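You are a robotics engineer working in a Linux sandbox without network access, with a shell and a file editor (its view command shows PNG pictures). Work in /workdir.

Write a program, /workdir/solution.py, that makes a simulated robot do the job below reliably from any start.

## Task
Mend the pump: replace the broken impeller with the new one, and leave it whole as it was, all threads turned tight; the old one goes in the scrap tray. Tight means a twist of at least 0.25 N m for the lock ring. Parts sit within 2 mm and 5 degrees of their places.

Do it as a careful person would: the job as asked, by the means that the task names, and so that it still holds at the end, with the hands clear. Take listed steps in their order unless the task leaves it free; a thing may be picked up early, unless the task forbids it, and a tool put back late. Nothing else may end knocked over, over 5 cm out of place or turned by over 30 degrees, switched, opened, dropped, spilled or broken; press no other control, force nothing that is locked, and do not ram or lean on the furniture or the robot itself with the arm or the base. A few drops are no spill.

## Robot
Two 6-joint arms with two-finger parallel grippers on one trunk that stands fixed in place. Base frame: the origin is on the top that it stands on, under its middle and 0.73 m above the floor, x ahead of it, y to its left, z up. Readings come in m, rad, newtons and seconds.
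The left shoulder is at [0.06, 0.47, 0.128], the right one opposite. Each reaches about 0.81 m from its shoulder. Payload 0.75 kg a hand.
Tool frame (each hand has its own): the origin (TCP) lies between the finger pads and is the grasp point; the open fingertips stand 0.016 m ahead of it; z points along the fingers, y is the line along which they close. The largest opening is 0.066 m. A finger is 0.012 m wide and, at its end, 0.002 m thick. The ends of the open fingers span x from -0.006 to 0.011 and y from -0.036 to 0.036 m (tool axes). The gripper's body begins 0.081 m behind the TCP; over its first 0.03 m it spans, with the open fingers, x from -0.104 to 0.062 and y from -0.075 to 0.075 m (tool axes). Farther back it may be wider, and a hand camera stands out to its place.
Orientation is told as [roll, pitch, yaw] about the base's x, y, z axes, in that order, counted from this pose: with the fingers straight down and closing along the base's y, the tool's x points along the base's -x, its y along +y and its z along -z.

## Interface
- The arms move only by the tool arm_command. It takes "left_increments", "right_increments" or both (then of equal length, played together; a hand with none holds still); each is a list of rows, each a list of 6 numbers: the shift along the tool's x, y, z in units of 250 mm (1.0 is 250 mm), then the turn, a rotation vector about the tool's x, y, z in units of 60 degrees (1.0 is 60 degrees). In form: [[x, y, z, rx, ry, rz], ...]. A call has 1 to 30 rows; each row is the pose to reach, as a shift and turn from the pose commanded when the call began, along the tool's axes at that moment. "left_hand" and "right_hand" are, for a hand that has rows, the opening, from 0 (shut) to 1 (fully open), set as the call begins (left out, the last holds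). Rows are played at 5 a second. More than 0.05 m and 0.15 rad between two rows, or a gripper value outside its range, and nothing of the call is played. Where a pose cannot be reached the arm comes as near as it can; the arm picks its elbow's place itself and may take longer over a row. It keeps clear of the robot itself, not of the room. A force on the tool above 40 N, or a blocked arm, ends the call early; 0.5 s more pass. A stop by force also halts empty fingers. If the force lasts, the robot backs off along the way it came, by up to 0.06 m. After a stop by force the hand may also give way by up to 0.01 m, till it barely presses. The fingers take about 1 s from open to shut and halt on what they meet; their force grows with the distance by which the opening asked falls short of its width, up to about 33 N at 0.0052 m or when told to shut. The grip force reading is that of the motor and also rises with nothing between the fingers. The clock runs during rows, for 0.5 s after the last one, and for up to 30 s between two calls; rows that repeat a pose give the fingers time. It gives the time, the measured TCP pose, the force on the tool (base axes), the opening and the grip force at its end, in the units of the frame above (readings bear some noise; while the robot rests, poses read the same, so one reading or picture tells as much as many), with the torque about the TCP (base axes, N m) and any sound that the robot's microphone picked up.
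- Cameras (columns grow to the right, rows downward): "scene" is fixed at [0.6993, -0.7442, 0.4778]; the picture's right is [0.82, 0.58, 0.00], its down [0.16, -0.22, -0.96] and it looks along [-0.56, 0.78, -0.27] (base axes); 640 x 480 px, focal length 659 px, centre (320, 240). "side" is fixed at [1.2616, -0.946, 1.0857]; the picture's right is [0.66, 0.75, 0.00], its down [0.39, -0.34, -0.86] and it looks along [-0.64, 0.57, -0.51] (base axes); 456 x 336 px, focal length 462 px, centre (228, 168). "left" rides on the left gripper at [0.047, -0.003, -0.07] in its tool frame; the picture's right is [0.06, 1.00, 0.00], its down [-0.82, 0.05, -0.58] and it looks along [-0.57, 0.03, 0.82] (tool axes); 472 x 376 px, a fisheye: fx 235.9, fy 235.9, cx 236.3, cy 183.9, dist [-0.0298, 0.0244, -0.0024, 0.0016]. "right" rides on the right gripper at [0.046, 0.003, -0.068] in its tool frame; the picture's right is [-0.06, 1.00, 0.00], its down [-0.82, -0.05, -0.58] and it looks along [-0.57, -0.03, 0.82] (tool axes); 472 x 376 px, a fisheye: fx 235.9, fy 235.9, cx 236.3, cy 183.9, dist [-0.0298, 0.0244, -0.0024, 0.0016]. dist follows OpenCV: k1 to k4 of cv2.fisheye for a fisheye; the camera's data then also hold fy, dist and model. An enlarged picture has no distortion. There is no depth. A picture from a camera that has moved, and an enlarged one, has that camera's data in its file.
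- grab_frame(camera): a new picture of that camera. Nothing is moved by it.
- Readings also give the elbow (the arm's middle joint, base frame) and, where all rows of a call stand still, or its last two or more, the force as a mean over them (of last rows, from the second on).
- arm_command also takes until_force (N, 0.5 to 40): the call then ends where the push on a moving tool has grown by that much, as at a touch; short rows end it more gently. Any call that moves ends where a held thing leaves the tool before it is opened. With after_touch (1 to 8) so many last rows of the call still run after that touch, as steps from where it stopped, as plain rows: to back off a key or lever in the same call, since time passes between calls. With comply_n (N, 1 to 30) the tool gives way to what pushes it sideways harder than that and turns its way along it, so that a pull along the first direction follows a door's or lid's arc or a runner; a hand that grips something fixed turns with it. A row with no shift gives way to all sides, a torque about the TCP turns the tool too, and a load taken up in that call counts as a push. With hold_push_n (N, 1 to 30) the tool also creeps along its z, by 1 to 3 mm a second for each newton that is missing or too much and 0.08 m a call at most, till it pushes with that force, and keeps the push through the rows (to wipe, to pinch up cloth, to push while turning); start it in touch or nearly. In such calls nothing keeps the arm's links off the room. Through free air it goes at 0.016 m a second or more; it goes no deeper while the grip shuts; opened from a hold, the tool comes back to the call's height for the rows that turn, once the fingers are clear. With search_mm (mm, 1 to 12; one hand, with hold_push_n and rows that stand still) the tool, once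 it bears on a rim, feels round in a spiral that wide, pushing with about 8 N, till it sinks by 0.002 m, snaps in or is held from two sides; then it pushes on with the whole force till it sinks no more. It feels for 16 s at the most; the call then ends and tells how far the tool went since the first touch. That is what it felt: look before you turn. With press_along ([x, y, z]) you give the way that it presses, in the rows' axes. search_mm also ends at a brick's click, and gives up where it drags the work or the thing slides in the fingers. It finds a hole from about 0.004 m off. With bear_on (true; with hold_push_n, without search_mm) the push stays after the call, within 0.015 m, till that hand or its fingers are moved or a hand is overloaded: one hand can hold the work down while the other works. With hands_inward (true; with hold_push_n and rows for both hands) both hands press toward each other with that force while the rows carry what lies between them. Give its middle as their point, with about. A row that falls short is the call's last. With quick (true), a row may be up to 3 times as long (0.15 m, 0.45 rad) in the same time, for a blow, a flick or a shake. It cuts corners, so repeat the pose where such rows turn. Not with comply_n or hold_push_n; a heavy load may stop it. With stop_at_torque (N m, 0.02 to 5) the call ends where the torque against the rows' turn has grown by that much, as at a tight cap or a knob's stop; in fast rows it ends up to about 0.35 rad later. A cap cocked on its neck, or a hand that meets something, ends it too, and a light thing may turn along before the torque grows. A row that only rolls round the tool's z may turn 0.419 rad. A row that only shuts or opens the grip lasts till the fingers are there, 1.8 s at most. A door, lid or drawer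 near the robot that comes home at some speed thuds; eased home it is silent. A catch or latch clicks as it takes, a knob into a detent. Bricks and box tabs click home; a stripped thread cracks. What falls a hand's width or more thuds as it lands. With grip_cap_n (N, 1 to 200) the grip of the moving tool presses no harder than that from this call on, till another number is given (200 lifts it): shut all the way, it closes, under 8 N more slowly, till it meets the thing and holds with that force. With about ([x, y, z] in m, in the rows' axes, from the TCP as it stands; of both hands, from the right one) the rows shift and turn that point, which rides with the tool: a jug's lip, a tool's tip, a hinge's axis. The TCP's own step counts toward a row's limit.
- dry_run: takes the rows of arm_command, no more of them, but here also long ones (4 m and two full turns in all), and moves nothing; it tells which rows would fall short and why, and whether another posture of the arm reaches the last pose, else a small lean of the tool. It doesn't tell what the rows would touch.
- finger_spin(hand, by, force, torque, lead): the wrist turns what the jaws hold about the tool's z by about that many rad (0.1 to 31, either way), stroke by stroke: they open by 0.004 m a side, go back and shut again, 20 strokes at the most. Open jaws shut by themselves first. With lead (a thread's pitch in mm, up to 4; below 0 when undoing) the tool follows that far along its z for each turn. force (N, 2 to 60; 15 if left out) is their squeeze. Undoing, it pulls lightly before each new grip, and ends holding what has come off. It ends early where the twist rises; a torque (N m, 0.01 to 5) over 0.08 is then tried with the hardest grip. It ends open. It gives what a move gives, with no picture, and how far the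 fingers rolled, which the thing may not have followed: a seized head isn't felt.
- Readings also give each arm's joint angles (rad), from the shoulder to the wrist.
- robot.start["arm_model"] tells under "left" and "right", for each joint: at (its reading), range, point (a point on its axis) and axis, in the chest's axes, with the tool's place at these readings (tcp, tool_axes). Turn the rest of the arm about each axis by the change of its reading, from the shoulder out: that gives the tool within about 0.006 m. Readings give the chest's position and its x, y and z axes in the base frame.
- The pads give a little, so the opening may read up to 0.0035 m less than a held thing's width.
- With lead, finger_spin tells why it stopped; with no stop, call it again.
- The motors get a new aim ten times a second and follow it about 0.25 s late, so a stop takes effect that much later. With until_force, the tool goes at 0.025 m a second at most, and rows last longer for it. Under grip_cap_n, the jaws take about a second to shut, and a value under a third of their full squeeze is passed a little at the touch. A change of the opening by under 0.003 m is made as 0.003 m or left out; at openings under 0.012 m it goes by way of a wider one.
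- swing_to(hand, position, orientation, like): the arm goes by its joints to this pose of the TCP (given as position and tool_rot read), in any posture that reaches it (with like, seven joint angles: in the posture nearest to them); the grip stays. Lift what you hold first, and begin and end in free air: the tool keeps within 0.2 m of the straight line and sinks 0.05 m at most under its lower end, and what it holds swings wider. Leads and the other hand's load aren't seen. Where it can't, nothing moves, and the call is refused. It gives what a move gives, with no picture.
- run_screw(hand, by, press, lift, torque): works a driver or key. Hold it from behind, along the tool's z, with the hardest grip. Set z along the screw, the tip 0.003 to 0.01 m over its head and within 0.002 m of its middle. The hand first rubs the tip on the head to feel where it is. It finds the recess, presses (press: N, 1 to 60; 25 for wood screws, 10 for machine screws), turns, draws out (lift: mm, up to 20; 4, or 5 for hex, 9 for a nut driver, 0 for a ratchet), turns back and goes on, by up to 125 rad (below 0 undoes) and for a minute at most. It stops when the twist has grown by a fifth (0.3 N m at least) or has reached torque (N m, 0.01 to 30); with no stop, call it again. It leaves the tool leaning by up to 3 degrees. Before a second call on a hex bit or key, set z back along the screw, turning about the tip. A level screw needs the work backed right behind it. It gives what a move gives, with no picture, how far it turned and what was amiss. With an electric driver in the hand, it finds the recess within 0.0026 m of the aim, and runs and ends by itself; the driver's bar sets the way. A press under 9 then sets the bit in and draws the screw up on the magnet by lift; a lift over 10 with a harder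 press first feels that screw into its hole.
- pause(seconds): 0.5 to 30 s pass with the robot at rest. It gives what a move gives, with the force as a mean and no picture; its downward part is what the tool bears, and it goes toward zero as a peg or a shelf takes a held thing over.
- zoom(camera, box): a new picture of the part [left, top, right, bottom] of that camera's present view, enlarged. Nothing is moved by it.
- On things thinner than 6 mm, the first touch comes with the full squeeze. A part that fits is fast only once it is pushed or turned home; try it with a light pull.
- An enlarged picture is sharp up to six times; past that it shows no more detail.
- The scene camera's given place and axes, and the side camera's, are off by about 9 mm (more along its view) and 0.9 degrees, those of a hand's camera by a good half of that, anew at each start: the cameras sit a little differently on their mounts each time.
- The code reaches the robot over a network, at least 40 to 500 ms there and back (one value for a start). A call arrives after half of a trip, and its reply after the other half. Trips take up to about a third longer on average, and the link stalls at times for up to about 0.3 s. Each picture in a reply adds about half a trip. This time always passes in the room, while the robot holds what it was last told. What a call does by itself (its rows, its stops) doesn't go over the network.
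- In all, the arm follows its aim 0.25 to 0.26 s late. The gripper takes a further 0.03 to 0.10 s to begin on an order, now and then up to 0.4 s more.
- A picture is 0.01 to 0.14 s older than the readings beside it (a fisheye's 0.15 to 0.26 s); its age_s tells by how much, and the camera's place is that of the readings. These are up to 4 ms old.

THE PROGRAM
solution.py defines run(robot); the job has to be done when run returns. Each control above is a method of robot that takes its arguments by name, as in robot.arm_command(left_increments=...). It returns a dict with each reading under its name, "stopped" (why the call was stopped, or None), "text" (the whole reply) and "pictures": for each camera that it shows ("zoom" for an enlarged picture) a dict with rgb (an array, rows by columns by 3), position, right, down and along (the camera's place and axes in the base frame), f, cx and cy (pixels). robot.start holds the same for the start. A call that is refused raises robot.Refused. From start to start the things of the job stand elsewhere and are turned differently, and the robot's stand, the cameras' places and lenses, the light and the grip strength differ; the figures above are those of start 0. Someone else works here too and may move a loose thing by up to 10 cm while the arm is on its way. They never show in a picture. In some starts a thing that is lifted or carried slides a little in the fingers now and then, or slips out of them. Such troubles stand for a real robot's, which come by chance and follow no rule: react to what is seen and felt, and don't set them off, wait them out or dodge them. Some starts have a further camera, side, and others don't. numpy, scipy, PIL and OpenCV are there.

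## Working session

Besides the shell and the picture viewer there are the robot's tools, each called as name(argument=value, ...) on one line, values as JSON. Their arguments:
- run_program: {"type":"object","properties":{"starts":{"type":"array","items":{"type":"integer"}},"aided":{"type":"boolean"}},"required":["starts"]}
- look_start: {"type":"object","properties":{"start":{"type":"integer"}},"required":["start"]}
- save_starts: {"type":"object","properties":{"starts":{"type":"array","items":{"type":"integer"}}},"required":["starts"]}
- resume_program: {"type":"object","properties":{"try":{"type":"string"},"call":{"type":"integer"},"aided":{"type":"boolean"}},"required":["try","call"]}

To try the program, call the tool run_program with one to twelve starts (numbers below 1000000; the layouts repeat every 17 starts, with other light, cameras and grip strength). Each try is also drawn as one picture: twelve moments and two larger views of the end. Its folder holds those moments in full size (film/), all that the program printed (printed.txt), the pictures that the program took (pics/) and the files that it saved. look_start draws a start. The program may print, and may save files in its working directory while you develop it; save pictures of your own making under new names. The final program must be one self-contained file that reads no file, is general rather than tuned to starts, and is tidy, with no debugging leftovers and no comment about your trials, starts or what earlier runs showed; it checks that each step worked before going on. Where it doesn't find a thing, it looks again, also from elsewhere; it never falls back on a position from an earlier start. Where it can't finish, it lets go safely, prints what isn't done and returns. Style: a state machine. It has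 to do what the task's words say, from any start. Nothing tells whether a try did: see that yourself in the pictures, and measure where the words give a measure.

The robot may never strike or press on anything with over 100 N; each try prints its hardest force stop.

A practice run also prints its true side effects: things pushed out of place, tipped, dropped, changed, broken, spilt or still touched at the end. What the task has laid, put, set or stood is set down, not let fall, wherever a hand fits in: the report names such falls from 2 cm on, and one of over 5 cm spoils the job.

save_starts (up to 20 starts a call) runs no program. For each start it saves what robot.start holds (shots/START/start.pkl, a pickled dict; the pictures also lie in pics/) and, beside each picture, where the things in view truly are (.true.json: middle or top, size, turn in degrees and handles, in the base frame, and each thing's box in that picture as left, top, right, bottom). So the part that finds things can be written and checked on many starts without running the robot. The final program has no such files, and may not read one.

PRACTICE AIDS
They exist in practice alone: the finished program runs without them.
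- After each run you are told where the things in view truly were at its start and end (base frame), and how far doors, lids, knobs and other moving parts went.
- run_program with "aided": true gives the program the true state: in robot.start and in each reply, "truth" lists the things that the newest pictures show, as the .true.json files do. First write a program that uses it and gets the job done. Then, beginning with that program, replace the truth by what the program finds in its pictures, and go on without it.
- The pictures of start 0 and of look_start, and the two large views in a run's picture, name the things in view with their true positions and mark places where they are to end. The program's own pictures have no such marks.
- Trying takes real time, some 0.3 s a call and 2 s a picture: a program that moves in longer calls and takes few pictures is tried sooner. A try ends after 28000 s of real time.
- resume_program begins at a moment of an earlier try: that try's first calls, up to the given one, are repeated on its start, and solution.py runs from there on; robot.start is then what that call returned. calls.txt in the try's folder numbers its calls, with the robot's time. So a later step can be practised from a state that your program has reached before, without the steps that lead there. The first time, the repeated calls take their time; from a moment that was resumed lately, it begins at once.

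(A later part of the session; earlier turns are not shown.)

```bash
cd /workdir && cat src/3_arm.py src/2_models.py
```

```text
# ---------------------------------------------------------------- arms

JOINTS = [0, 1, 3, 4, 5, 6]                                     # the readings that belong to moving joints
FRICTION = np.array([3.5, 11.0, 6.0, 3.0, 5.0, 4.0]) / 1000     # how far an aim must lead a joint to move it
STILL = np.array([0.8, 0.8, 1.2, 2.0, 2.0, 4.0]) / 1000         # joint errors that are not worth a move
FULL = 66.0                                                     # the largest opening


class Chain:
    """The kinematics of one arm."""

    def __init__(self, start, side):
        model, chest = start['arm_model'][side], np.array(start['chest position'])
        self.zero, self.limits = np.array(model['at'])[JOINTS], np.array(model['range'])[JOINTS]
        self.points, self.axes = (np.array(model['point'])[JOINTS] + chest) * 1000, unit(np.array(model['axis'])[JOINTS])
        self.tool = pose(Rotation.from_matrix(np.array(model['tool_axes']).T).as_rotvec(),
                         (np.array(model['tcp']) + chest) * 1000)
        self.swing_sign, self.roll_sign = np.sign(self.axes[0, 2]), np.sign(self.axes[5] @ self.tool[:3, 2])

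    def links(self, q):
        frames = [np.eye(4)]
        for point, axis, angle in zip(self.points, self.axes, q - self.zero):
            joint = pose(axis * angle)
            joint[:3, 3] = point - joint[:3, :3] @ point
            frames.append(frames[-1] @ joint)
        return np.array(frames)

    def forward(self, q):
        return self.links(q)[-1] @ self.tool

    def inverse(self, goal, q):
        """The joint angles near q that give this pose, or None."""
        q, weights = np.array(q, float), np.array([1e-3] * 3 + [1] * 3)
        for _ in range(40):
            links = self.links(q)
            T = links[-1] @ self.tool
            miss = np.r_[goal[:3, 3] - T[:3, 3], twist(goal @ inv(T))[3:]] * weights
            if np.abs(miss).max() < 1e-5:
                return q
            axes = np.einsum('nij,nj->ni', links[:6, :3, :3], self.axes)
            points = np.einsum('nij,nj->ni', links[:6, :3, :3], self.points) + links[:6, :3, 3]
            J = (np.c_[np.cross(axes, T[:3, 3] - points), axes] * weights).T
            step = np.linalg.solve(J.T @ J + 1e-6 * np.eye(6), J.T @ miss)
            q += step * min(1.0, 0.4 / np.abs(step).max())
        return None


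class Arm:
    """An arm with its gripper and camera. Poses are true ones, as far as its calibration goes."""

    def __init__(self, robot, side):
        self.robot, self.side, self.chain = robot, side, Chain(robot.start, side)
        self.shoulder = self.chain.points[0, :2]
        self.base, self.bias, self.calibrated = np.eye(4), np.zeros(6), False
        self.load, self.hold = None, None               # the part in the fingers and its pose in the tool frame
        self.read(robot.start)
        self.lens = robot.start['pictures'][side]
        self.told_mount = inv(self.chain.forward(self.q)) @ camera_pose(self.lens)
        self.mount = self.told_mount
        self.slack = np.c_[0 * FRICTION, FRICTION]      # aim minus angle of a moving joint: its middle and half width
        self.forget_aim()

    @property
    def T(self):
        return self.base @ self.chain.forward(self.q + self.bias)

    def read(self, reply):
        T = pose(Rotation.from_euler('xyz', reply[self.side + '_tool_rot']).as_rotvec(),
                 np.array(reply[self.side + '_position']) * 1000) @ DOWN
        self.q = np.array(reply[self.side + '_joint angles'])[JOINTS]
        self.refine(T)
        self.width = reply[self.side + '_width'] * 1000
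        self.torque = -np.array(reply[self.side + '_moment']) @ T[:3, 2]    # against a roll about the tool's z

    def refine(self, reading):
        """Takes the joint angles from a reading of the tool's pose, which is the finer one."""
        q = self.chain.inverse(reading, self.q)
        self.q = self.q if q is None else q

    def forget_aim(self):
        self.aim = self.q.copy()
        self.slack[:, 0] = 0
        self.doubt = np.array([np.diag([(1.5 * f) ** 2, (0.25 * f) ** 2]) for f in FRICTION])

    def azimuth(self, place):
        """The yaw that the hand has there with its wrist unturned."""
        return np.arctan2(place[1] - self.shoulder[1], place[0] - self.shoulder[0])

    def solve(self, goal, margin=0.12):
        """The joint readings that give this pose in the arm's usual posture, or None if it is out of reach."""
        goal = inv(self.base) @ goal
        facing = self.azimuth(apply(goal, (0, 0, -200)))
        roll = wrap(facing - heading(goal)) * self.chain.roll_sign
        q = self.chain.inverse(goal, [facing * self.chain.swing_sign, 0.2, 1.5, 0.0, 1.4, roll])
        if q is None:
            return None
        q -= self.bias
        q[5] = wrap(q[5])
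        inside = (q > self.chain.limits[:, 0] + margin) & (q < self.chain.limits[:, 1] - margin)
        return q if inside.all() and q[2] > 0.25 + margin and q[4] > 0.1 + margin else None

    def line(self, start, goal, fractions):
        """Poses along the straight way between two poses; the wrist rolls the way that its range allows."""
        ends = [self.solve(start, 0.0), self.solve(goal, 0.0)]
        if ends[1] is None:
            raise Trouble(f'a pose is out of reach of the {self.side} arm')
        rolls = [self.chain.roll_sign * (self.q if q is None else q)[5] for q in ends]
        first = start @ spin(-rolls[0])
        way = twist(inv(first) @ goal @ spin(-rolls[1]))
        return [first @ pose(way[3:] * s, way[:3] * s) @ spin(rolls[0] + (rolls[1] - rolls[0]) * s) for s in fractions]

    def play(self, aims, **options):
        """Plays joint aims as rows. Tells whether the call stopped for the torque."""
        while len(aims):
            count = max(1, min(30, int(np.cumprod(np.abs(np.array(aims) - self.aim).max(1) < 2.85).sum())))
            start = inv(self.chain.forward(self.aim))
            rows = [(twist(start @ self.chain.forward(q)) / np.repeat([250, np.pi / 3], 3)).tolist() for q in aims[:count]]
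            reply = self.robot.arm_command(**{self.side + '_increments': rows}, **options)
            self.read(reply)
            self.aim, aims = aims[count - 1], aims[count:]
            if reply['stopped'] and 'measured' in reply['stopped']:
                self.aim = self.q.copy()
            elif reply['stopped'] or 'short by' in reply['text']:
                self.forget_aim()
            if self.load and self.width < self.load.width - 5:
                lost, self.load = self.load, None
                lost.T = None
                raise Trouble(f'the {lost.name} slipped out of the fingers')
            if reply['stopped'] and 'stop_at_torque' in options and 'torque' in reply['stopped']:
                return True
            if reply['stopped'] or 'short by' in reply['text']:
                raise Trouble(f'the {self.side} arm was stopped: {reply["stopped"] or "it fell short"}')
        return False

    def go(self, goal, step=25.0, touching=False):
        """Moves straight to a pose, by so many mm a row at most."""
        a, b = self.line(self.T, goal, (0, 0.01))
        way = 100 * twist(inv(a) @ b)
        length = max(np.linalg.norm(way[:3]) / step, np.linalg.norm(way[3:]) / 0.1)
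        count = int(np.ceil(length)) + (3 if length > 1 else 1)
        pace = np.minimum(np.minimum(np.arange(1, count + 1) / 2, np.arange(count, 0, -1) ** 1.5 / 7), 1)
        self.trace(self.line(self.T, goal, np.cumsum(pace) / pace.sum()), touching)

    def trace(self, poses, touching):
        """Moves through poses, leading each joint by its slack. Moves in free air teach the slack."""
        before = self.q.copy()
        middle, half = self.slack.T
        angles, aim = before.copy(), np.clip(self.aim, before + middle - half, before + middle + half)
        q, sides, run, aims = before + self.bias, np.zeros(6), np.zeros(6), []
        for T in poses:
            q = self.chain.inverse(inv(self.base) @ T, q)
            if q is None:
                raise Trouble(f'a way is out of reach of the {self.side} arm')
            change = q - self.bias - angles
            moves = (np.abs(change) > STILL) | (change * sides > 0)
            run = np.where(moves, np.abs(change) + run * (np.sign(change) == sides), run)
            sides = np.where(moves, np.sign(change), sides)
            if not aims:
                aims.append(np.where(moves, angles + middle + sides * half, aim))
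            angles = np.where(moves, q - self.bias, angles)
            aim = np.where(moves, angles + middle + sides * half, aim)
            aims.append(aim)
        self.play(aims + [aim])
        if not touching:
            self.learn_slack(sides, run, self.q - before)

    def learn_slack(self, sides, run, travelled):
        """One step of a Kalman filter for each joint's slack, which drifts with the posture."""
        drift = 0.03 + np.abs(travelled[:5]).max()
        for j in range(6):
            self.doubt[j] += np.diag([0.008 ** 2, (0.4 * FRICTION[j]) ** 2]) * drift
            if run[j] > 2 * STILL[j]:
                h = np.array([1.0, sides[j]])
                gain = self.doubt[j] @ h / (h @ self.doubt[j] @ h + 0.0022 ** 2)
                self.slack[j] += gain * np.clip(self.aim[j] - self.q[j] - h @ self.slack[j], -0.03, 0.03)
                self.slack[j, 1] = np.clip(self.slack[j, 1], 0.3 * FRICTION[j], 2.2 * FRICTION[j])
                self.doubt[j] -= np.outer(gain, h @ self.doubt[j])

    def miss(self, goal, point=PINCH):
        """How far a point of the tool lies from where it would with the tool at the goal, in base axes."""
        return apply(self.T, point) - apply(goal, point)

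    def settle(self, goal, point=PINCH, within=0.8, step=6.0):
        """Moves to a pose and corrects till a point of the tool is that near its place, seen from above."""
        for k in range(6):
            self.go(goal, step)
            miss = self.miss(goal, point)
            if np.linalg.norm(miss * [1, 1, 0.4]) < within + 0.12 * k:
                return

    def roll(self, angle, step, **options):
        """Rolls the wrist alone, clockwise as seen from behind the hand."""
        count = int(np.ceil(abs(angle) / step))
        return self.play([self.aim + np.eye(6)[5] * self.chain.roll_sign * angle * k / count
                          for k in range(1, count + 1)], **options)

    def set_fingers(self, width):
        self.load = None
        for _ in range(3 if abs(self.width - width) > 1 else 0):
            before = self.width
            self.play([self.aim] * 2, **{self.side + '_hand': width / FULL})
            if abs(self.width - width) < 2.5 or abs(self.width - before) < 0.5:
                return

    def picture_pose(self, picture):
        self.refine(camera_pose(picture) @ inv(self.told_mount))
        return self.T @ self.mount

    def look(self, point, half=120):
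        """An enlarged picture of the surroundings of a point."""
        size = np.array(self.lens['rgb'].shape[1::-1])
        u, v = np.clip(fisheye(self.lens, apply(inv(self.T @ self.mount), point)), half, size - half).astype(int).tolist()
        picture = self.robot.zoom(camera=self.side, box=[u - half, v - half, u + half, v + half])['pictures']['zoom']
        return View(picture, self.picture_pose(picture))

    def look_wide(self):
        picture = self.robot.grab_frame(camera=self.side)['pictures'][self.side]
        return Wide(picture, self.picture_pose(picture), self.solids())

    def solids(self, loaded=True):
        """The fingers and what they hold."""
        load = moved(self.load.carried, self.hold) if loaded and self.load else []
        return moved(fingers_model(self.width) + load, self.T)

    def spheres(self, width, load=None):
        """Balls (x, y, z, radius) in the tool frame that enclose the hand and what it holds."""
        balls = [(0, y, -80, 25) for y in (-55, -28, 0, 28, 55)] + [(0, 0, z, 42) for z in (-120, -160, -200)]
        balls += [(-45, 0, -105, 35), (-80, 0, -105, 35), (45, 0, -85, 28)]
        balls += [(x, side * (width / 2 + y), z, r) for side in (1, -1)
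                  for x, y, z, r in ((3, 2, 9, 7), (1, 6, -6, 12), (0, 12, -28, 19), (0, 14, -52, 26))]
        if load:
            r = max(cylinder[3] for cylinder in load.hull)
            balls += [(*apply(self.hold, (0.6 * r * np.cos(a), 0.6 * r * np.sin(a), 0.3 * r - load.hang)), 0.45 * r)
                      for a in np.arange(6) * np.pi / 3]
        return np.array(balls)

    def align_camera(self):
        """Finds how the camera sits on the hand from where it shows the fingertips. Tells whether that worked."""
        view, fingers = self.look(apply(self.T, (3, 0, 12))), fingers_model(self.width)
        guesses = sorted((slide(view, fingers, shift(*depth * view.T[:3, 2]) @ self.T, [], 14) for depth in range(-30, 31, 4)),
                         key=lambda guess: -guess[1])
        seen, share = max((fit(view, fingers, T, [], self.T, (9, 9, 9, 0.01, 0.01, 0.01), self.T, (12, 8, 5, 3, 2))
                           for T, _ in guesses[:4]), key=lambda f: f[1])
        if share > 0.88:
            self.mount = inv(seen) @ self.T @ self.mount
        return share > 0.88

    def calibrate(self, sightings):
        """Fits the joints' offsets and the camera's seat so that all sightings (joint readings, pump in the tool
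        frame) show one pump standing upright on the bench. Gives its pose and the usual error in mm."""
        def unpack(x):
            return (x[:6], shift(z=16) @ pose(x[6:9], x[9:12]) @ shift(z=-16), shift(*x[12:14]) @ spin(x[14]))

        def misses(x):
            bias, seat, pump = unpack(x)
            return np.array([twist(inv(pump @ shift(z=80)) @ self.chain.forward(q + bias) @ seat @ seen @ shift(z=80))
                             for q, seen in sightings]) * [1, 1, 1, 80, 80, 80]

        first = self.chain.forward(sightings[0][0]) @ sightings[0][1]
        spread = np.repeat([0.05, 0.05, 0.01, 0.7], 3)
        x = least_squares(lambda x: np.r_[misses(x).ravel() / 0.7, x[:12] / spread],
                          np.r_[np.zeros(12), first[:2, 3], heading(first)], loss='soft_l1', f_scale=2.0,
                          x_scale=np.r_[spread, 10, 10, 0.05]).x
        self.bias, seat, pump = unpack(x)
        self.mount = seat @ self.mount
        return pump, float(np.median(np.linalg.norm(misses(x), axis=1)))


# ---------------------------------------------------------------- the things of the job

GREY, CREAM, WHITE, HOLLOW = (100, 93, 84), (205, 184, 152), (240, 230, 205), (105, 94, 77)
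BLACK, DARK, SHADE = (50, 47, 41), (40, 36, 31), (50, 42, 30)
COPPER, YELLOW, BROWN = (165, 90, 48), (230, 180, 75), (125, 87, 54)
RED, GREEN, BLUE = (160, 52, 38), (85, 140, 89), (66, 105, 156)

RING_TIGHT, RING_LOOSE, THREAD_PITCH = 67.0, 74.0, 3.0      # heights of the ring's lower edge; rise per turn
PINCH = np.array([3.0, 0.0, 12.0])                          # where the pads meet a thing, in the tool frame


def fingers_model(width):
    solids = []
    for side in (1, -1):
        y = width / 2 - 0.2
        tip = np.array([(-2, y, 16), (8, y, 16), (8, y + 1.6, 16), (-2, y + 1.6, 16)]) * [1, side, 1]
        root = np.array([(-19, y + 5, -28), (17, y + 5, -28), (17, y + 21, -28), (-19, y + 21, -28)]) * [1, side, 1]
        solids += [Block(DARK, tip, root, spacing=2),
                   Block(DARK, root + [0, 0, 0.2], root * [1.6, 1, 1] + [0, 3 * side, -28], traced=False)]
    return solids


def body_model():
    spout = pose((-np.pi / 2, 0, 0), (0, 0, 57.5))
    solids = [box(GREY, (-55, 55), (-75, 75), (0, 6)), box(WHITE, (36.8, 50.1), (-3.3, 43.1), (6, 6.1)),
              box(STEEL, (-26.4, 26.4), (-72.4, -58), (8, 37.5)), box(STEEL, (-23, 23), (-58, 18), (8, 36), traced=False),
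              Tube(CREAM, 25.8, 48.4, 75, 20.1), Tube(CREAM, 7.1, 22, 57.5, T=spout), Tube(CREAM, 8, 50.5, 55.5, T=spout),
              Tube(HOLLOW, 20.05, 50, 74.7, 19.8, traced=False), Tube(HOLLOW, 20, 48.5, 51, traced=False),
              Tube(SHADE, 9.5, 51, 51.1)]
    for side in (np.array([1, 1]), np.array([-1, -1])):
        solids += [box(CREAM, side * (1.2, 39.9), (-57.5, -55.5), (6, 47.3)),
                   box(CREAM, side * (1.2, 39.9), (-31.3, -29.3), (6, 47.3)),
                   box(COPPER, side * (2.2, 39.5), (-55.5, -31.3), (8, 46), traced=False),
                   box(YELLOW, side * (5.2, 36.5), (-45.5, -41.3), (46, 46.3))]
    return solids


def tray_model():
    solids = [box(STEEL, (-78, 78), (-63, 63), (0, 4), traced=False)]
    for side in (np.array([1, 1]), np.array([-1, -1])):
        solids += [box(GREY, side * (77, 80), (-65, 65), (0, 35)), box(GREY, (-80, 80), side * (62, 65), (0, 35))]
    return solids


BODY = body_model()
PLATE = [Tube(STEEL, 19, 0, 5, traced=False), Tube(STEEL, 24.8, 5, 8), Tube(RED, 24.8, 8, 14, 15.6),
         Tube((110, 42, 31), 15.7, 8, 19.7, 7.6, traced=False), Tube(STEEL, 15.7, 19.7, 20, 7.3),
         Tube(SHADE, 7.5, 8, 19.6, traced=False)]
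COVER = [Tube(HOLLOW, 24, 0, 8, traced=False), Tube(CREAM, 12.2, 8, 26.7), Tube(CREAM, 15.2, 26.7, 30),
         Tube(GREEN, 15.2, 30, 42.7), Tube(GREEN, 22, 42.7, 68)]
RING = [Tube(BLACK, 30, 0.5, 30, 19.8)]


class Thing:
    """Something on the bench. Its frame lies at its foot; T is where it was last seen."""

    def __init__(self, name, solids, hull, patch=None, stances=(np.eye(4),)):
        self.name, self.solids, self.T = name, solids, None
        self.hull = hull            # upright cylinders that enclose it: x, y, z of their tops and radius
        self.patch = patch          # colour, size and height of the patch by which it is found
        self.stances = stances      # the ways in which it may stand or lie round that patch


class Part(Thing):
    """A thing that is carried, and that has a seat in the pump."""

    def __init__(self, *args, tips, width, opening, seat, entry, seated=None, carried=None, hang=0.0, centre=PINCH[0]):
        super().__init__(*args)
        self.tips, self.centre = tips, centre       # height of the fingertips on it; its axis' x in the tool frame
        self.width, self.opening = width, opening   # the fingers' reading when they hold it and when they approach
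        self.seat, self.entry = seat, entry         # heights of its foot in the pump: home, and just clear
        self.seated, self.carried = seated or self.solids, carried or self.solids
        self.hang = hang                            # how far it reaches below its foot when it is carried
        self.askew = None                           # in the pump but not home: its pose as seen from its seat
        self.tried = []                             # the arms and grips used since it was last set down

    def in_pump(self):
        """Its pose in the pump's frame."""
        return shift(z=self.seat) @ (np.eye(4) if self.askew is None else self.askew)

    def grip(self, yaw, lean=0.0):
        """A pose of the hand on it, in its own frame."""
        return shift(z=self.tips + 16 - PINCH[2]) @ pitch(lean) @ spin(yaw) @ DOWN @ shift(-self.centre, 0, -PINCH[2])


def impeller(name, colour):
    lying = [spin(a) @ shift(z=19) @ pitch(1.26) @ shift(z=-34) for a in np.arange(16) * np.pi / 8]
    return Part(name, [Tube(BLACK, 9, 0, 27.5), Tube(colour, 18, 27.5, 29), Tube(colour, 5.9, 29, 63.2)],
                [(0, 0, 0, 9), (0, 0, 40, 18), (0, 0, 64, 7)], (colour, (16,), 35), [np.eye(4)] + lying,
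                tips=50, width=10.5, opening=32, seat=24, entry=57,
                seated=[Tube(np.array(colour) * 0.5, 18, 27.5, 29), Tube(np.array(colour) * 0.5, 5.8, 29, 45, traced=False),
                        Tube(colour, 6, 45, 63.2)])
```

```bash
cd /workdir && cat src/1_vision.py src/harness.py
```

```text
"""Replaces the impeller of a drain pump.

Things are found by colour in the hand cameras and then measured by fitting their outlines to the edges in
enlarged pictures. A state machine (class Job) opens the pump, swaps the impeller and closes the pump again.
Lengths are in mm, angles in rad, and poses are 4 x 4 matrices.
"""
import copy

import cv2
import numpy as np
from scipy.optimize import least_squares
from scipy.spatial import ConvexHull
from scipy.spatial.transform import Rotation


class Trouble(Exception):
    """A step did not come out as it should."""


# ---------------------------------------------------------------- geometry

def pose(turn=(0, 0, 0), place=(0, 0, 0)):
    """The pose with this rotation vector and this origin."""
    T = np.eye(4)
    T[:3, :3], T[:3, 3] = cv2.Rodrigues(np.array(turn, float))[0], place
    return T


def shift(x=0.0, y=0.0, z=0.0):
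    return pose(place=(x, y, z))


def spin(angle):
    return pose((0, 0, angle))


def pitch(angle):
    return pose((0, angle, 0))


def inv(T):
    out = np.eye(4)
    out[:3, :3], out[:3, 3] = T[:3, :3].T, -T[:3, :3].T @ T[:3, 3]
    return out


def apply(T, points):
    return np.asarray(points, float) @ T[:3, :3].T + T[:3, 3]


def twist(T):
    """The origin and the rotation vector of a pose, as six numbers."""
    return np.r_[T[:3, 3], Rotation.from_matrix(T[:3, :3]).as_rotvec()]


def unit(v):
    return v / np.maximum(np.linalg.norm(v, axis=-1, keepdims=True), 1e-12)


def heading(T):
    """The yaw of a pose, told by its y axis."""
    return np.arctan2(-T[0, 1], T[1, 1])


def tilt(T):
    return np.arccos(np.clip(T[2, 2], -1, 1))


def wrap(angle):
    return (angle + np.pi) % (2 * np.pi) - np.pi


DOWN = pitch(np.pi)


# ---------------------------------------------------------------- solids

class Tube:
    """A cylinder or tube round the z axis of its frame. One that is not `traced` only hides and colours."""

    def __init__(self, colour, radius, low, high, bore=0.0, T=np.eye(4), traced=True):
        self.colour, self.radius, self.low, self.high, self.bore = colour, radius, low, high, bore
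        self.T, self.traced = T, traced

    def hit(self, eye, rays):
        best = np.full(len(rays), np.inf)
        with np.errstate(all='ignore'):
            for z in (self.low, self.high):
                t = (z - eye[2]) / rays[:, 2]
                r = np.hypot(eye[0] + t * rays[:, 0], eye[1] + t * rays[:, 1])
                best = np.where((t > 0) & (r <= self.radius) & (r >= self.bore) & (t < best), t, best)
            a, b = (rays[:, :2] ** 2).sum(1), rays[:, :2] @ eye[:2]
            for r, sign in ((self.radius, -1), (self.bore, 1)):
                if r > 0:
                    t = (-b + sign * np.sqrt(b * b - a * (eye[:2] @ eye[:2] - r * r))) / a
                    z = eye[2] + t * rays[:, 2]
                    best = np.where((t > 0) & (z >= self.low) & (z <= self.high) & (t < best), t, best)
        return best

    def edges(self, eye):
        a = (np.arange(56) + 0.5) * 2 * np.pi / 56
        radial = np.c_[np.cos(a), np.sin(a), 0 * a]
        points = [radial * r + [0, 0, z] for r in (self.radius, self.bore) if r > 0 for z in (self.low, self.high)]
        ways = [np.cross([0, 0, 1], radial)] * len(points)
        if self.high - self.low > 5:
            half = np.arccos(self.radius / max(np.hypot(eye[0], eye[1]), self.radius))
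            z = self.low + (np.arange(8) + 0.5) / 8 * (self.high - self.low)
            for b in np.arctan2(eye[1], eye[0]) + np.array([-half, half]):
                points.append(np.c_[0 * z + self.radius * np.cos(b), 0 * z + self.radius * np.sin(b), z])
                ways.append(np.tile([0.0, 0.0, 1.0], (len(z), 1)))
        return np.concatenate(points), np.concatenate(ways)


class Block:
    """A convex solid between two faces with the same number of corners."""

    def __init__(self, colour, low, high, traced=True, spacing=4.0):
        self.colour, self.T, self.traced = colour, np.eye(4), traced
        low, high = np.array(low, float), np.array(high, float)
        self.planes = np.unique(ConvexHull(np.r_[low, high]).equations.round(6), axis=0)
        points, ways = [], []
        for a, b in [*zip(low, np.roll(low, 1, 0)), *zip(high, np.roll(high, 1, 0)), *zip(low, high)]:
            n = int(np.clip(np.linalg.norm(b - a) / spacing, 1, 24))
            points.append(a + ((np.arange(n) + 0.5) / n)[:, None] * (b - a))
            ways.append(np.tile(unit(b - a), (n, 1)))
        self.points, self.ways = np.concatenate(points), np.concatenate(ways)

    def hit(self, eye, rays):
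        slope = rays @ self.planes[:, :3].T
        slope = np.where(np.abs(slope) < 1e-9, 1e-9, slope)
        t = -(self.planes[:, :3] @ eye + self.planes[:, 3]) / slope
        near, far = np.where(slope < 0, t, -np.inf).max(1), np.where(slope > 0, t, np.inf).min(1)
        return np.where((near <= far) & (near > 0), near, np.inf)

    def edges(self, eye):
        return self.points, self.ways


def box(colour, x, y, z, **options):
    face = [(x[0], y[0]), (x[1], y[0]), (x[1], y[1]), (x[0], y[1])]
    return Block(colour, [(*p, z[0]) for p in face], [(*p, z[1]) for p in face], **options)


def moved(solids, T):
    copies = [copy.copy(solid) for solid in solids]
    for solid in copies:
        solid.T = T @ solid.T
    return copies


def raised(solids, z):
    return moved(solids, shift(z=z))


# ---------------------------------------------------------------- pictures

BENCH, STEEL = (112, 127, 108), (140, 131, 122)
CELL = 2.0
GRID = np.stack(np.meshgrid(np.arange(-100, 480, CELL), np.arange(-500, 500, CELL), indexing='ij'), -1)


def tone(rgb):
    """Brightness and two colour differences on a log scale, so that shade mostly shifts the first."""
    g = np.log(np.asarray(rgb, np.float32) + 18)
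    return np.stack([0.6 * g.mean(-1), 1.3 * (g[..., 0] - g[..., 1]), g[..., 2] - g[..., :2].mean(-1)], -1)


def camera_pose(picture):
    axes = np.array([picture['right'], picture['down'], picture['along']], float).T
    return pose(Rotation.from_matrix(axes).as_rotvec(), np.array(picture['position']) * 1000)


def fisheye(picture, points):
    """The pixels of points that are given in the frame of a fisheye camera."""
    angle = np.arccos(np.clip(unit(points)[..., 2:], -1, 1))
    bent = angle * (1 + sum(k * angle ** (2 * n + 2) for n, k in enumerate(picture['dist'])))
    return unit(points[..., :2]) * bent * [picture['f'], picture['fy']] + [picture['cx'] - 0.5, picture['cy'] - 0.5]


def hue(rgb):
    """Brightness, greenness and warmth. Warmth counts little, since it changes between light and shade."""
    return tone(rgb) @ np.array([[1, 0, 0], [0, 0.84, 0.55], [0, 0.22, -0.34]], np.float32).T


class Wide:
    """A fisheye picture, to find things by their colour."""

    def __init__(self, picture, T, hand):
        self.picture, self.T, self.hand = picture, T, hand
        self.hue = hue(cv2.GaussianBlur(picture['rgb'].astype(np.float32), (0, 0), 1.0))
        for leeway in (0.1, 0.06):      # the bench sets the white balance
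            tint = self.hue - hue(BENCH)
            tint = tint[(np.linalg.norm(tint[..., 1:], axis=-1) < leeway) & (tint[..., 0] > -0.4)]
            if len(tint) > 2000:
                self.hue[..., 1:] -= np.median(tint[:, 1:], 0)

    def from_above(self, colour, leeway, height):
        """For each cell of the grid at this height: 1 where it shows the colour, -1 for another, 0 out of sight."""
        difference = self.hue - hue(colour)
        alike = (np.linalg.norm(difference[..., 1:], axis=-1) < leeway) & (difference[..., 0] > -0.8)
        points, eye = np.dstack([GRID, np.full(GRID.shape[:2], height)]), self.T[:3, 3]
        uv, rays = fisheye(self.picture, apply(inv(self.T), points)).astype(np.float32), unit(points - eye)
        seen = (rays[..., 2] < -0.5) & np.isinf(cast(self.hand, eye, rays.reshape(-1, 3))[0]).reshape(rays.shape[:2])
        return cv2.remap(2 * alike.astype(np.float32) - 1, uv[..., 0], uv[..., 1], cv2.INTER_LINEAR) * seen

    def bare_bench(self):
        return self.from_above(BENCH, 0.085, 0) > 0

    def patches(self, colour, size, height, least):
        """The poses of the patches of this colour, best first. With one size they are round spots of that radius;
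        with two, oblongs of that half length and half width that stand amid the bench."""
        def mean(image, mask):
            return cv2.filter2D(image, -1, (mask / mask.sum()).astype(np.float32), borderType=cv2.BORDER_CONSTANT)

        alike = self.from_above(colour, max(0.09, 0.42 * np.linalg.norm((hue(colour) - hue(STEEL))[1:])), height)
        span = np.arange(-60, 61) * CELL
        around = np.stack(np.meshgrid(span, span, indexing='ij'), -1)
        if len(size) == 1:
            yaws, reach, alike = [0.0], np.linalg.norm(around, axis=-1) / size[0], np.maximum(alike, 0)
            scores = [mean(alike, reach < 1) - 2 * mean(alike, np.abs(reach - 2) < 0.4)]
        else:
            yaws, bench = np.arange(24) * np.pi / 24, self.from_above(BENCH, 0.09, height)
            outside = [(np.abs(around @ spin(yaw)[:2, :2]) - size).max(-1) for yaw in yaws]
            scores = [(1 + mean(alike, out < 0)) * (1 + mean(bench, np.abs(out - 9) < 6)) / 4 - 0.25 for out in outside]
        score = cv2.GaussianBlur(np.max(scores, 0), (0, 0), 1.5)
        peaks = np.argwhere((score == cv2.dilate(score, np.ones((size[0], size[0])))) & (score > least))
        return [shift(*GRID[i, j]) @ spin(yaws[np.argmax([s[i, j] for s in scores])])
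                for i, j in sorted(peaks, key=lambda peak: -score[tuple(peak)])]


class View:
    """An enlarged picture, to measure things by their outlines."""

    def __init__(self, picture, T):
        self.T, self.f, self.centre = T, float(picture['f']), np.array([picture['cx'], picture['cy']]) - 0.5
        self.size = np.array(picture['rgb'].shape[1::-1])
        self.rgb = cv2.GaussianBlur(picture['rgb'].astype(np.float32), (0, 0), 0.9)
        self.tone = tone(self.rgb)

    def project(self, points):
        V = apply(inv(self.T), points)
        return self.centre + self.f * V[..., :2] / np.maximum(V[..., 2:], 1e-3)

    def rays(self, uv):
        V = np.concatenate([(uv - self.centre) / self.f, np.ones(uv.shape[:-1] + (1,))], -1)
        return unit(V) @ self.T[:3, :3].T


def sample(image, uv):
    at = np.asarray(uv, np.float32)
    return cv2.remap(image, at[..., 0], at[..., 1], cv2.INTER_LINEAR, borderMode=cv2.BORDER_REPLICATE)


def cast(solids, eye, rays):
    """The distance and tone of the first solid on each ray; the bench's tone where there is none."""
    depth, colour = np.full(len(rays), np.inf), np.tile(np.array(BENCH, float), (len(rays), 1))
    for solid in solids:
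        W = inv(solid.T)
        t = solid.hit(apply(W, eye), rays @ W[:3, :3].T)
        colour[t < depth] = solid.colour
        depth = np.minimum(depth, t)
    return depth, tone(colour)


def outline(view, solids, T, others):
    """The points of a model at which the picture should change colour, with the normal and the change there."""
    eye, placed = view.T[:3, 3], moved(solids, T)
    edges = [(s.T, *s.edges(apply(inv(s.T), eye))) for s in placed if s.traced]
    points = np.concatenate([apply(S, p) for S, p, _ in edges])
    ways = np.concatenate([w @ S[:3, :3].T for S, _, w in edges])
    uv = view.project(points)
    normal = unit(view.project(points + 0.1 * ways) - uv)[:, ::-1] * [-1, 1]
    keep = np.flatnonzero(((uv > 3) & (uv < view.size - 4)).all(1) & ((points - eye) @ view.T[:3, 2] > 10))
    keep = keep[np.unique(np.c_[uv[keep] // 4, normal[keep].round()], axis=0, return_index=True)[1]]
    points, uv, normal = points[keep], uv[keep], normal[keep]
    depth, tones = cast(placed + others, eye, view.rays(np.concatenate([uv + k * normal for k in (0.2, -0.2, 2, -2)])))
    depth, tones = depth.reshape(4, len(uv)), tones.reshape(4, len(uv), 3)
    change, distance = tones[0] - tones[1], np.linalg.norm(points - eye, axis=1)
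    visible = (depth[:2].min(0) > distance - 3.5) & (np.abs(depth[:2] - distance).min(0) < 5)
    clear = (np.linalg.norm(change, axis=1) > 0.12) & (np.abs(tones[2:] - tones[:2]).sum((0, 2)) < 0.01)
    return points[visible & clear], normal[visible & clear], unit(change[visible & clear])


def edge_strength(view, uv, normal, change):
    step = sample(view.tone, uv + 1.3 * normal[:, None]) - sample(view.tone, uv - 1.3 * normal[:, None])
    along = (step * change[:, None]).sum(-1)
    return np.maximum(along, 0) * np.clip(along / (np.linalg.norm(step, axis=-1) + 1e-6), 0, 1)


def find_edges(view, uv, normal, change, reach):
    """For each point, the offset along its normal of the best edge of the expected kind, and its quality."""
    offsets = np.arange(-reach - 1, reach + 1.1, 0.5)
    strength = edge_strength(view, uv[:, None] + offsets[:, None] * normal[:, None], normal, change)
    peaks = strength[:, 1:-1] * (strength[:, 1:-1] >= strength[:, :-2]) * (strength[:, 1:-1] > strength[:, 2:])
    k = np.argmax(peaks / (peaks + 0.15) * np.exp(-0.5 * (offsets[1:-1] / (reach + 1)) ** 2), 1)
    best, fine = peaks[np.arange(len(uv)), k], np.arange(-2, 2.1, 0.5)
    at = uv[:, None] + (offsets[k + 1, None] + fine)[..., None] * normal[:, None]
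    step = sample(view.rgb, at + normal[:, None]) - sample(view.rgb, at - normal[:, None])
    weight = (step * unit(step[:, 4])[:, None]).sum(-1)
    weight = np.maximum(weight - 0.6 * weight.max(1, keepdims=True), 0) + 1e-9
    return offsets[k + 1] + weight @ fine / weight.sum(1), best ** 2 / (best ** 2 + 0.04 ** 2)


def slide(view, solids, T, others, reach):
    """The pose moved across the picture, by up to `reach` mm, to where its outline fits best, and a score."""
    points, normal, change = outline(view, solids, T, others)
    if len(points) < 10:
        return T, 0.0
    few = np.linspace(0, len(points) - 1, min(len(points), 160)).astype(int)
    middle, eye = points.mean(0), view.T[:3, 3]
    distance = np.linalg.norm(middle - eye)
    n = int(np.clip(reach * view.f / distance / 2, 2, 40))
    steps = np.stack(np.meshgrid(*[2.0 * np.arange(-n, n + 1)] * 2), -1).reshape(-1, 2)
    strength = edge_strength(view, view.project(points[few])[:, None] + steps, normal[few], change[few])
    score = cv2.GaussianBlur((strength / (strength + 0.06)).mean(0).reshape(2 * n + 1, -1), (0, 0), 0.8)
    way = view.rays(view.project(middle) + steps[np.argmax(score)])
    return shift(*(eye + way * distance - middle)) @ T, float(score.max())


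def fit(view, solids, T, others, prior, spread, frame, reaches):
    """Moves a model till its outline lies on the picture's edges. It may plausibly lie `spread` (three lengths and
    three angles, along and about the axes of `frame`) from the prior pose. Gives the pose and the share found."""
    stiffness, share = 1 / np.array(spread, float) ** 2, 0.0
    for reach in reaches:
        points, normal, change = outline(view, solids, T, others)
        if len(points) < 10:
            return T, 0.0
        uv, own = view.project(points), apply(inv(T), points)
        offset, quality = find_edges(view, uv, normal, change, reach)
        seen = uv + offset[:, None] * normal
        for scale in np.array([0.6, 0.4, 0.3, 0.3]) * reach:
            points = apply(T, own)
            V = apply(inv(view.T), points)
            miss = ((seen - view.project(points)) * normal).sum(1)
            pull = np.c_[normal, -(normal * V[:, :2]).sum(1) / V[:, 2]] * (view.f / V[:, 2:])
            pull = pull @ view.T[:3, :3].T @ frame[:3, :3]
            J = np.c_[pull, np.cross(apply(inv(frame), points), pull)]
            weight = 0.3 * quality / (1 + (miss / scale) ** 2) ** 2
            strayed = twist(inv(frame) @ T @ inv(prior) @ frame)
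            x = np.linalg.solve(np.diag(stiffness) + J.T @ (weight[:, None] * J),
                                J.T @ (weight * miss) - stiffness * strayed)
            T = frame @ pose(x[3:], x[:3]) @ inv(frame) @ T
        share = float((quality * (np.abs(miss) < 1.3)).mean())
    return T, share


def measure(view, solids, prior, others, spread, frame, enough=0.8, tries=4):
    """Like fit, started from the prior pose and then, till the share is enough, from others near it."""
    best = fit(view, solids, prior, others, prior, spread, frame, (8, 5, 3, 2))
    rng = np.random.default_rng(0)
    for k in range(tries):
        if best[1] > enough:
            break
        x = rng.normal(size=6) * spread * (0.7 if k else 0)
        guess = frame @ pose(x[3:], x[:3]) @ inv(frame) @ prior
        guess = slide(view, solids, guess, others, 2.5 * max(spread[:3]))[0]
        best = max(best, fit(view, solids, guess, others, prior, spread, frame, (12, 8, 5, 3, 2)), key=lambda f: f[1])
    return best


# ================= dev harness
import pickle, time, traceback, sys
from PIL import Image
np.set_printoptions(suppress=True, precision=1, linewidth=220)
class H:
    t = 0.0; n = 0; truth = {}; job = None; pics = 0; last = None; cpu = 0; stop = None; scene = None; robot = None; saved=0
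_print = print
def P(*a):
    with open('log.txt', 'a') as f: _print(f'[{H.n} {H.t:.0f}s]', *a, file=f)
def print(*a): P('>>>', *a); _print(f'[{H.n} {H.t:.0f}s]', *a)
def fmt(T): return f'{T[:3,3].round(1)} t{np.degrees(tilt(T)):.1f} y{np.degrees(heading(T)):.0f}'
def note(r):
    H.n += 1; H.t = r.get('t', H.t); H.last = r
    for t in r.get('truth') or []:
        if 'centre' in t: H.truth[t['name']] = t
    if r.get('stopped'): P('STOP', r['stopped'][:160])
    for l in r.get('text', '').split('\n'):
        if 'short by' in l or 'sound' in l.lower() or 'heard' in l.lower() or 'microphone' in l.lower(): P('TEXT', l[:200])
    return r
class Wrap:
    def __init__(s, r): s.r = r; s.start = r.start; s.Refused = r.Refused
    def __getattr__(s, k):
        f = getattr(s.r, k); return lambda **kw: note(f(**kw))
def drawn(view, solids, T, others, label):
    im = np.clip(view.rgb, 0, 255).astype(np.uint8).copy()
    p, n, c = outline(view, solids, T, others)
    if len(p) >= 10:
        uv = view.project(p); off, q = find_edges(view, uv, n, c, 2)
        for u, o, qq in zip(uv, off, q): cv2.circle(im, tuple((u * 16).round().astype(int).tolist()), 14, (0, 255, 255) if qq > .5 and abs(o) < 1.3 else (255, 0, 255), -1, cv2.LINE_AA, 4)
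    cv2.putText(im, label, (4, 16), 0, 0.5, (255, 255, 0), 1, cv2.LINE_AA); return im
_measure = measure
def measure(view, solids, prior, others, spread, frame, *a, **k):
    T, share = _measure(view, solids, prior, others, spread, frame, *a, **k)
    f = sys._getframe(1); who = f.f_code.co_name
    if who == '<genexpr>': who = f.f_back.f_code.co_name
    name = next((t.name for t in H.job.things if any(solids is getattr(t, k, None) for k in ('solids', 'carried', 'seated'))), 'fingers')
    d = twist(inv(frame) @ T @ inv(prior) @ frame); d[3:] = np.degrees(d[3:])
    P(' ', who, name, f'{share:.2f}', 'd', d, fmt(T) if name != 'fingers' else '')
    H.saved += 1
    if share > 0.55 and name != 'fingers':
        uv = np.stack(np.meshgrid(*[np.arange(4, 468, 4.0)] * 2), -1).reshape(-1, 2); t = cast(moved(solids, T) + others, view.T[:3, 3], view.rays(uv))[1]
        own = cast(moved(solids, T), view.T[:3, 3], view.rays(uv)); px = view.rgb[uv[:, 1].astype(int), uv[:, 0].astype(int)]
        for c in {tuple(np.round(x.colour).astype(int).tolist()) for x in solids}:
            m = (np.abs(t - tone(c)).sum(1) < 0.02) & (np.abs(own[1] - t).sum(1) < 0.01)
            if m.sum() > 5: open('colours.txt', 'a').write(f'{name}|{c}|{np.median(px[m], 0).round().tolist()}\n')
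    Image.fromarray(drawn(view, solids, T, others, f'{H.n} {who} {name} {share:.2f}')).save(f'm{H.n:04d}_{H.saved}_{who}.jpg', quality=85)
    return T, share
def spy(tag, point=None, half=75):
    """Scene zoom with truth."""
    if not H.aided or H.job.pump.T is None: return
    c = H.scene; d = (apply(H.job.pump.T, (0, 0, 90)) if point is None else point) / 1000 - c['position']; z = d @ c['along']
    u = c['cx'] + c['f'] * (d @ c['right']) / z; v = c['cy'] + c['f'] * (d @ c['down']) / z; h = c['f'] * half / 1000 / z
    if not (10 < u < 630 and 10 < v < 470): return
    r = H.robot.zoom(camera='scene', box=[int(max(0, u - h * 4 / 3)), int(max(0, v - h)), int(min(640, u + h * 4 / 3)), int(min(480, v + h))])
    Image.fromarray(r['pictures']['zoom']['rgb']).save(f's{H.n:04d}_{tag}.jpg', quality=85)
    b = H.truth.get('pump body'); o = np.array(b['centre']) * [1000, 1000, 0] if b else np.zeros(3)
    P('   TRUTH', tag, 'body', o[:2], b and b['yaw'], *[f"| {t['name'][:9]} {(np.array(t['centre']) * 1000 - o).round().astype(int)} t{t.get('tilt')}" for t in r['truth'] if 'centre' in t and t['name'] not in ('pump body', 'pump parts board', 'scrap tray')])
def wrap_method(cls, name, before=None, after=None):
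    f = getattr(cls, name)
    def g(self, *a, **k):
        if before: before(self, *a, **k)
        out = f(self, *a, **k)
        if after: after(out, self, *a, **k)
        return out
    setattr(cls, name, g)
def dump(self, tag):
    robots = [a.robot for a in self.arms]; e = self.errors
    for a in self.arms: a.robot = None
    self.errors = None
    pickle.dump(dict(n=H.n, things={t.name: dict(T=t.T, seat=getattr(t, 'seat', None)) for t in self.things}, inside=[p.name for p in self.inside], bare=self.bare,
        arms=[{k: v for k, v in a.__dict__.items() if k not in ('chain', 'robot', 'load')} for a in self.arms], worker=self.worker and self.worker.side, scene={k: v for k, v in H.scene.items() if k != 'rgb'},
        extra={k: v for k, v in self.__dict__.items() if isinstance(v, (bool, int, float))}, start={k: v for k, v in H.start.items() if k != 'pictures'}), open(f'state_{tag}_{H.n}.pkl', 'wb'))
    for a, r in zip(self.arms, robots): a.robot = r
    self.errors = e
class Enough(Exception): pass
def enter(name):
    def f(self):
        H.state = name; P('=====', name, f'cpu {time.process_time():.0f}'); dump(self, name)
        if name == H.stop: raise Enough
    return f
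for _s in UNDONE: wrap_method(Job, _s, enter(_s))
wrap_method(Arm, 'settle', after=lambda o, s, goal, point=PINCH, **k: P('  settled', s.miss(goal, point)))
wrap_method(Arm, 'calibrate', after=lambda o, s, *a: P('  calibrated', s.side, np.degrees(s.bias), f'err {o[1]:.2f}', fmt(o[0]), 'mount', twist(s.mount @ inv(s.told_mount))[:3]))
wrap_method(Job, 'close_on', after=lambda o, s, arm, part: P('  closed', part.name, f'w {arm.width:.1f}', 'hold', twist(inv(shift(*PINCH)) @ arm.hold @ shift(z=part.tips + 4))[:3]))
wrap_method(Job, 'lower', after=lambda o, s, arm, goal, h: P('  lowered', arm.load.name, f'rest {o:.1f}', 'xy', (inv(goal) @ arm.T @ arm.hold)[:2, 3], 'f', H.last.get(arm.side + '_force')))
def gone(o, s, goal, step=25, touching=False):
    if touching and sys._getframe(2).f_code.co_name == 'lower': P('    step miss', s.miss(goal), 'lead', (s.aim - s.q) * 1000, 'f', H.last.get(s.side + '_force'))
wrap_method(Job, 'stir', after=lambda o, s, arm, goal, h, r: P('  stirred', r, f'{h:.1f} -> {o:.1f}', 'xy', (inv(goal) @ arm.T @ arm.hold)[:2, 3], 'f', H.last.get(arm.side + '_force')))
wrap_method(Job, 'release', before=lambda s, arm: setattr(H, 'at', apply(arm.T, PINCH)), after=lambda o, s, arm: spy('released', H.at))
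wrap_method(Job, 'pick', after=lambda o, s, arm, part, grip: spy('picked', apply(arm.T, PINCH + [0, 0, 20])))
wrap_method(Job, 'let_go', before=lambda s: (P(traceback.format_exc(limit=-3)), spy('trouble', half=160)))
wrap_method(Job, 'inspect', after=lambda o, s, part: P('  inspected', part.name, o is not None and (apply(o, (0, 0, part.tips)) - [0, 0, part.tips], round(np.degrees(tilt(o)), 1))))
wrap_method(Job, 'plan', after=lambda o, s, part, *a: P('  plan', part.name, o[1] and (o[1].side, round(o[0], 1), fmt(s.pose_of(part) @ o[2]), fmt(o[3] @ o[2]))))
wrap_method(Job, 'leave_ring', before=lambda s, arm, h: (P('  stroke end', f'tq {arm.torque:.2f}', fmt(arm.T)), spy('stroke')))
wrap_method(Job, 'ring_comes_off', after=lambda o, s, arm: (P('  comes off', o), spy('off')))
wrap_method(Job, 'pull_tight', before=lambda s, arm, idle: P('  snug', f'tq {arm.torque:.2f} idle {idle:.2f}', fmt(arm.T)), after=lambda o, s, arm, idle: P('  tight', f'{o:.2f}', fmt(arm.T)))
wrap_method(Wide, 'patches', after=lambda o, s, *a, **k: P('  patches', a[0], [(*T[:2, 3].astype(int).tolist(), round(np.degrees(heading(T)))) for T in o[:4]]))
wrap_method(Job, 'map_bench', after=lambda o, s, arm: Image.fromarray((s.bare * 255).astype(np.uint8)).save(f'map{H.n}.png'))
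_play = Arm.play
def play(self, aims, **k):
    """Injected slips: H.slips maps a state to how many mm of carrying come before the first drop."""
    if H.slips.get(H.state) is not None and self.load and self.load not in H.job.inside and len(aims) > 2:
        path = np.array([self.chain.forward(q)[:3, 3] for q in [self.aim] + list(aims)]); d = H.carried + np.cumsum(np.linalg.norm(np.diff(path, axis=0), axis=1))
        H.carried = d[-1]; cut = int(np.searchsorted(d, H.slips[H.state]))
        if cut < len(aims):
            _play(self, list(aims[:cut + 1]), **k); H.slips[H.state] = None; lost = self.load; H.carried = 0
            P('INJECT slip', lost.name, fmt(self.T @ self.hold)); self.set_fingers(min(FULL, lost.width + 8)); lost.T = None
            raise Trouble(f'the {lost.name} slipped out of the fingers (injected)')
    return _play(self, aims, **k)
Arm.play = play
def shove(s, arm, part, grip):
    H.carried = 0
    if H.moves.pop(H.state, None) and part not in s.inside: P('INJECT move', part.name); part.T = shift(25, 25) @ part.T
wrap_method(Job, 'pick', before=shove)
def run(robot):
    rng = np.random.default_rng(int(abs(robot.start['left_force'][0] * 1000 + robot.start['right_force'][1] * 77 + robot.start['t'])))
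    H.slips = {k: rng.uniform(*v) for k, v in SLIPS.items()}; H.moves = dict(MOVES); H.carried = 0; H.state = None; P('slips', H.slips)
    H.aided = bool(robot.start.get('truth')) and SPY; H.robot = w = Wrap(robot); H.stop = STOP
    if RESUME:
        D = pickle.load(open(RESUME, 'rb')); H.n = D['n']; H.scene = D['scene']; H.aided = SPY; H.start = D['start']
        r = robot.pause(seconds=0.5); H.n += 1
        w.start = {**D['start'], 'pictures': {a['side']: a['lens'] for a in D['arms']}}
        H.job = job = Job(w)
        for a, d in zip(job.arms, D['arms']): a.__dict__.update(d); a.read(r)
        job.worker = next((a for a in job.arms if a.side == D['worker']), None); job.bare = D['bare']; job.__dict__.update(D['extra'])
        by = {t.name: t for t in job.things}
        for n, d in D['things'].items():
            if d['seat'] is not None and n == 'lock ring': by[n].seat = d['seat']
        job.assemble([by[n] for n in D['inside']])
        for n, d in D['things'].items(): by[n].T = d['T']
        first = RESUME.split('state_')[1].rsplit('_', 1)[0]; job.prepare = lambda: first
    else:
        H.scene = robot.start['pictures']['scene']; H.start = robot.start; H.job = job = Job(w)
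    try: job.run()
    except Enough: pass
    print('end', f'cpu {time.process_time():.0f}')
```

```bash
cd /workdir && cat show.sh && grep -n "=====\|>>>\|INJECT\|STOP\|TRUTH" runs/036_start27/log.txt | cut -c1-260 | head -120
```

```text
#!/bin/bash
# show.sh rundir fromcall tocall : compact log
awk -v a=$2 -v b=$3 '{ if (match($0,/^\[[0-9]+/)) n=substr($0,2,RLENGTH-1)+0; if (n>=a && n<=b) print }' runs/$1/log.txt | grep -v '^  File\|^    \|^Traceback\|^<run_path' | sed 's/| pump leaf[^|]*//; s/| brush[^|]*//; s/np.float64//g; s/  */ /g' | cut -c1-${4:-200}
2:[0 0s] ===== prepare cpu 0
3:[4 8s] ===== survey cpu 2
34:[57 120s] ===== open_top cpu 26
44:[74 152s]    TRUTH stroke body [185.   0.] 90.0 | new impel [ -23 -207   41] t0 | pump cove [  0   0 105] t0 | slip ring [ 0  0 91] t0 | lock ring [ 0  0 84] t0 | inlet str [  0   0 133] t0 | pump leaf [-388   -9  133] t0
49:[90 176s]    TRUTH stroke body [185.   0.] 90.0 | new impel [ -23 -207   41] t0 | pump cove [  0   0 105] t0 | slip ring [ 0  0 91] t0 | lock ring [ 0  0 85] t0 | inlet str [  0   0 133] t0 | pump leaf [-388   -9  133] t0
54:[104 197s]    TRUTH stroke body [185.   0.] 90.0 | new impel [ -23 -207   41] t0 | pump cove [  0   0 105] t0 | slip ring [ 0  0 91] t0 | lock ring [ 0  0 87] t0 | inlet str [  0   0 133] t0 | pump leaf [-388   -9  133] t0
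59:[118 217s]    TRUTH stroke body [185.   0.] 90.0 | new impel [ -23 -207   41] t0 | pump cove [  0   0 105] t0 | lock ring [ 0  0 89] t0 | inlet str [  0   0 133] t0 | pump leaf [-388   -9  133] t0
66:[134 241s]    TRUTH off body [185.   0.] 90.0 | new impel [ -23 -207   41] t0 | wear plat [ 0  0 80] t0 | sealing r [ 0  0 81] t0 | pump cove [  0   0 105] t0 | lock ring [  0   1 102] t0 | inlet str [  0   0 133] t0 | pump leaf [-388   -9  133] t0
67:[136 247s] INJECT slip lock ring [200.5   9.7 111.5] t0.6 y74
68:[137 248s] >>> open_top: the lock ring slipped out of the fingers (injected)
80:[138 248s]    TRUTH trouble body [185.   0.] 90.0 | new impel [ -23 -207   41] t0 | pump cove [  0  -1 105] t0 | lock ring [ 0  0 89] t0 | inlet str [  0  -1 133] t0 | pump leaf [-388   -9  133] t0
81:[139 252s] ===== open_top cpu 36
92:[152 277s] STOP stopped in row 10 (left hand): the held thing left the tool; the commanded pose is now the measured one
93:[152 277s] >>> open_top: the lock ring slipped out of the fingers
106:[153 277s]    TRUTH trouble body [204.  -3.] 108.0 | new impel [ -41 -207   41] t0 | pump cove [  0   2 107] t2 | lock ring [ 0  0 89] t0 | inlet str [  0   3 135] t2 | pump leaf [-407   -6  133] t0
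107:[155 282s] ===== open_top cpu 41
113:[163 299s] >>> open_top: the pump is not where it was
131:[170 311s] ===== open_top cpu 50
139:[184 341s] STOP stopped in row 11 (left hand): the held thing left the tool; the commanded pose is now the measured one
140:[184 341s] >>> open_top: the lock ring slipped out of the fingers
153:[185 341s]    TRUTH trouble body [219.   7.] 156.0 | new impel [ -56 -217   41] t0 | pump cove [  2   2 108] t7 | slip ring [ 1  1 93] t7 | lock ring [ 0  0 89] t0 | inlet str [  5   4 135] t7 | pump leaf [-422  -16  133] t0
154:[187 347s] ===== open_top cpu 54
161:[197 368s] >>> open_top: the pump is not where it was
173:[198 374s] >>> Not done: the pump is not open and still has the old impeller.
174:[198 374s] >>> end cpu 59
```

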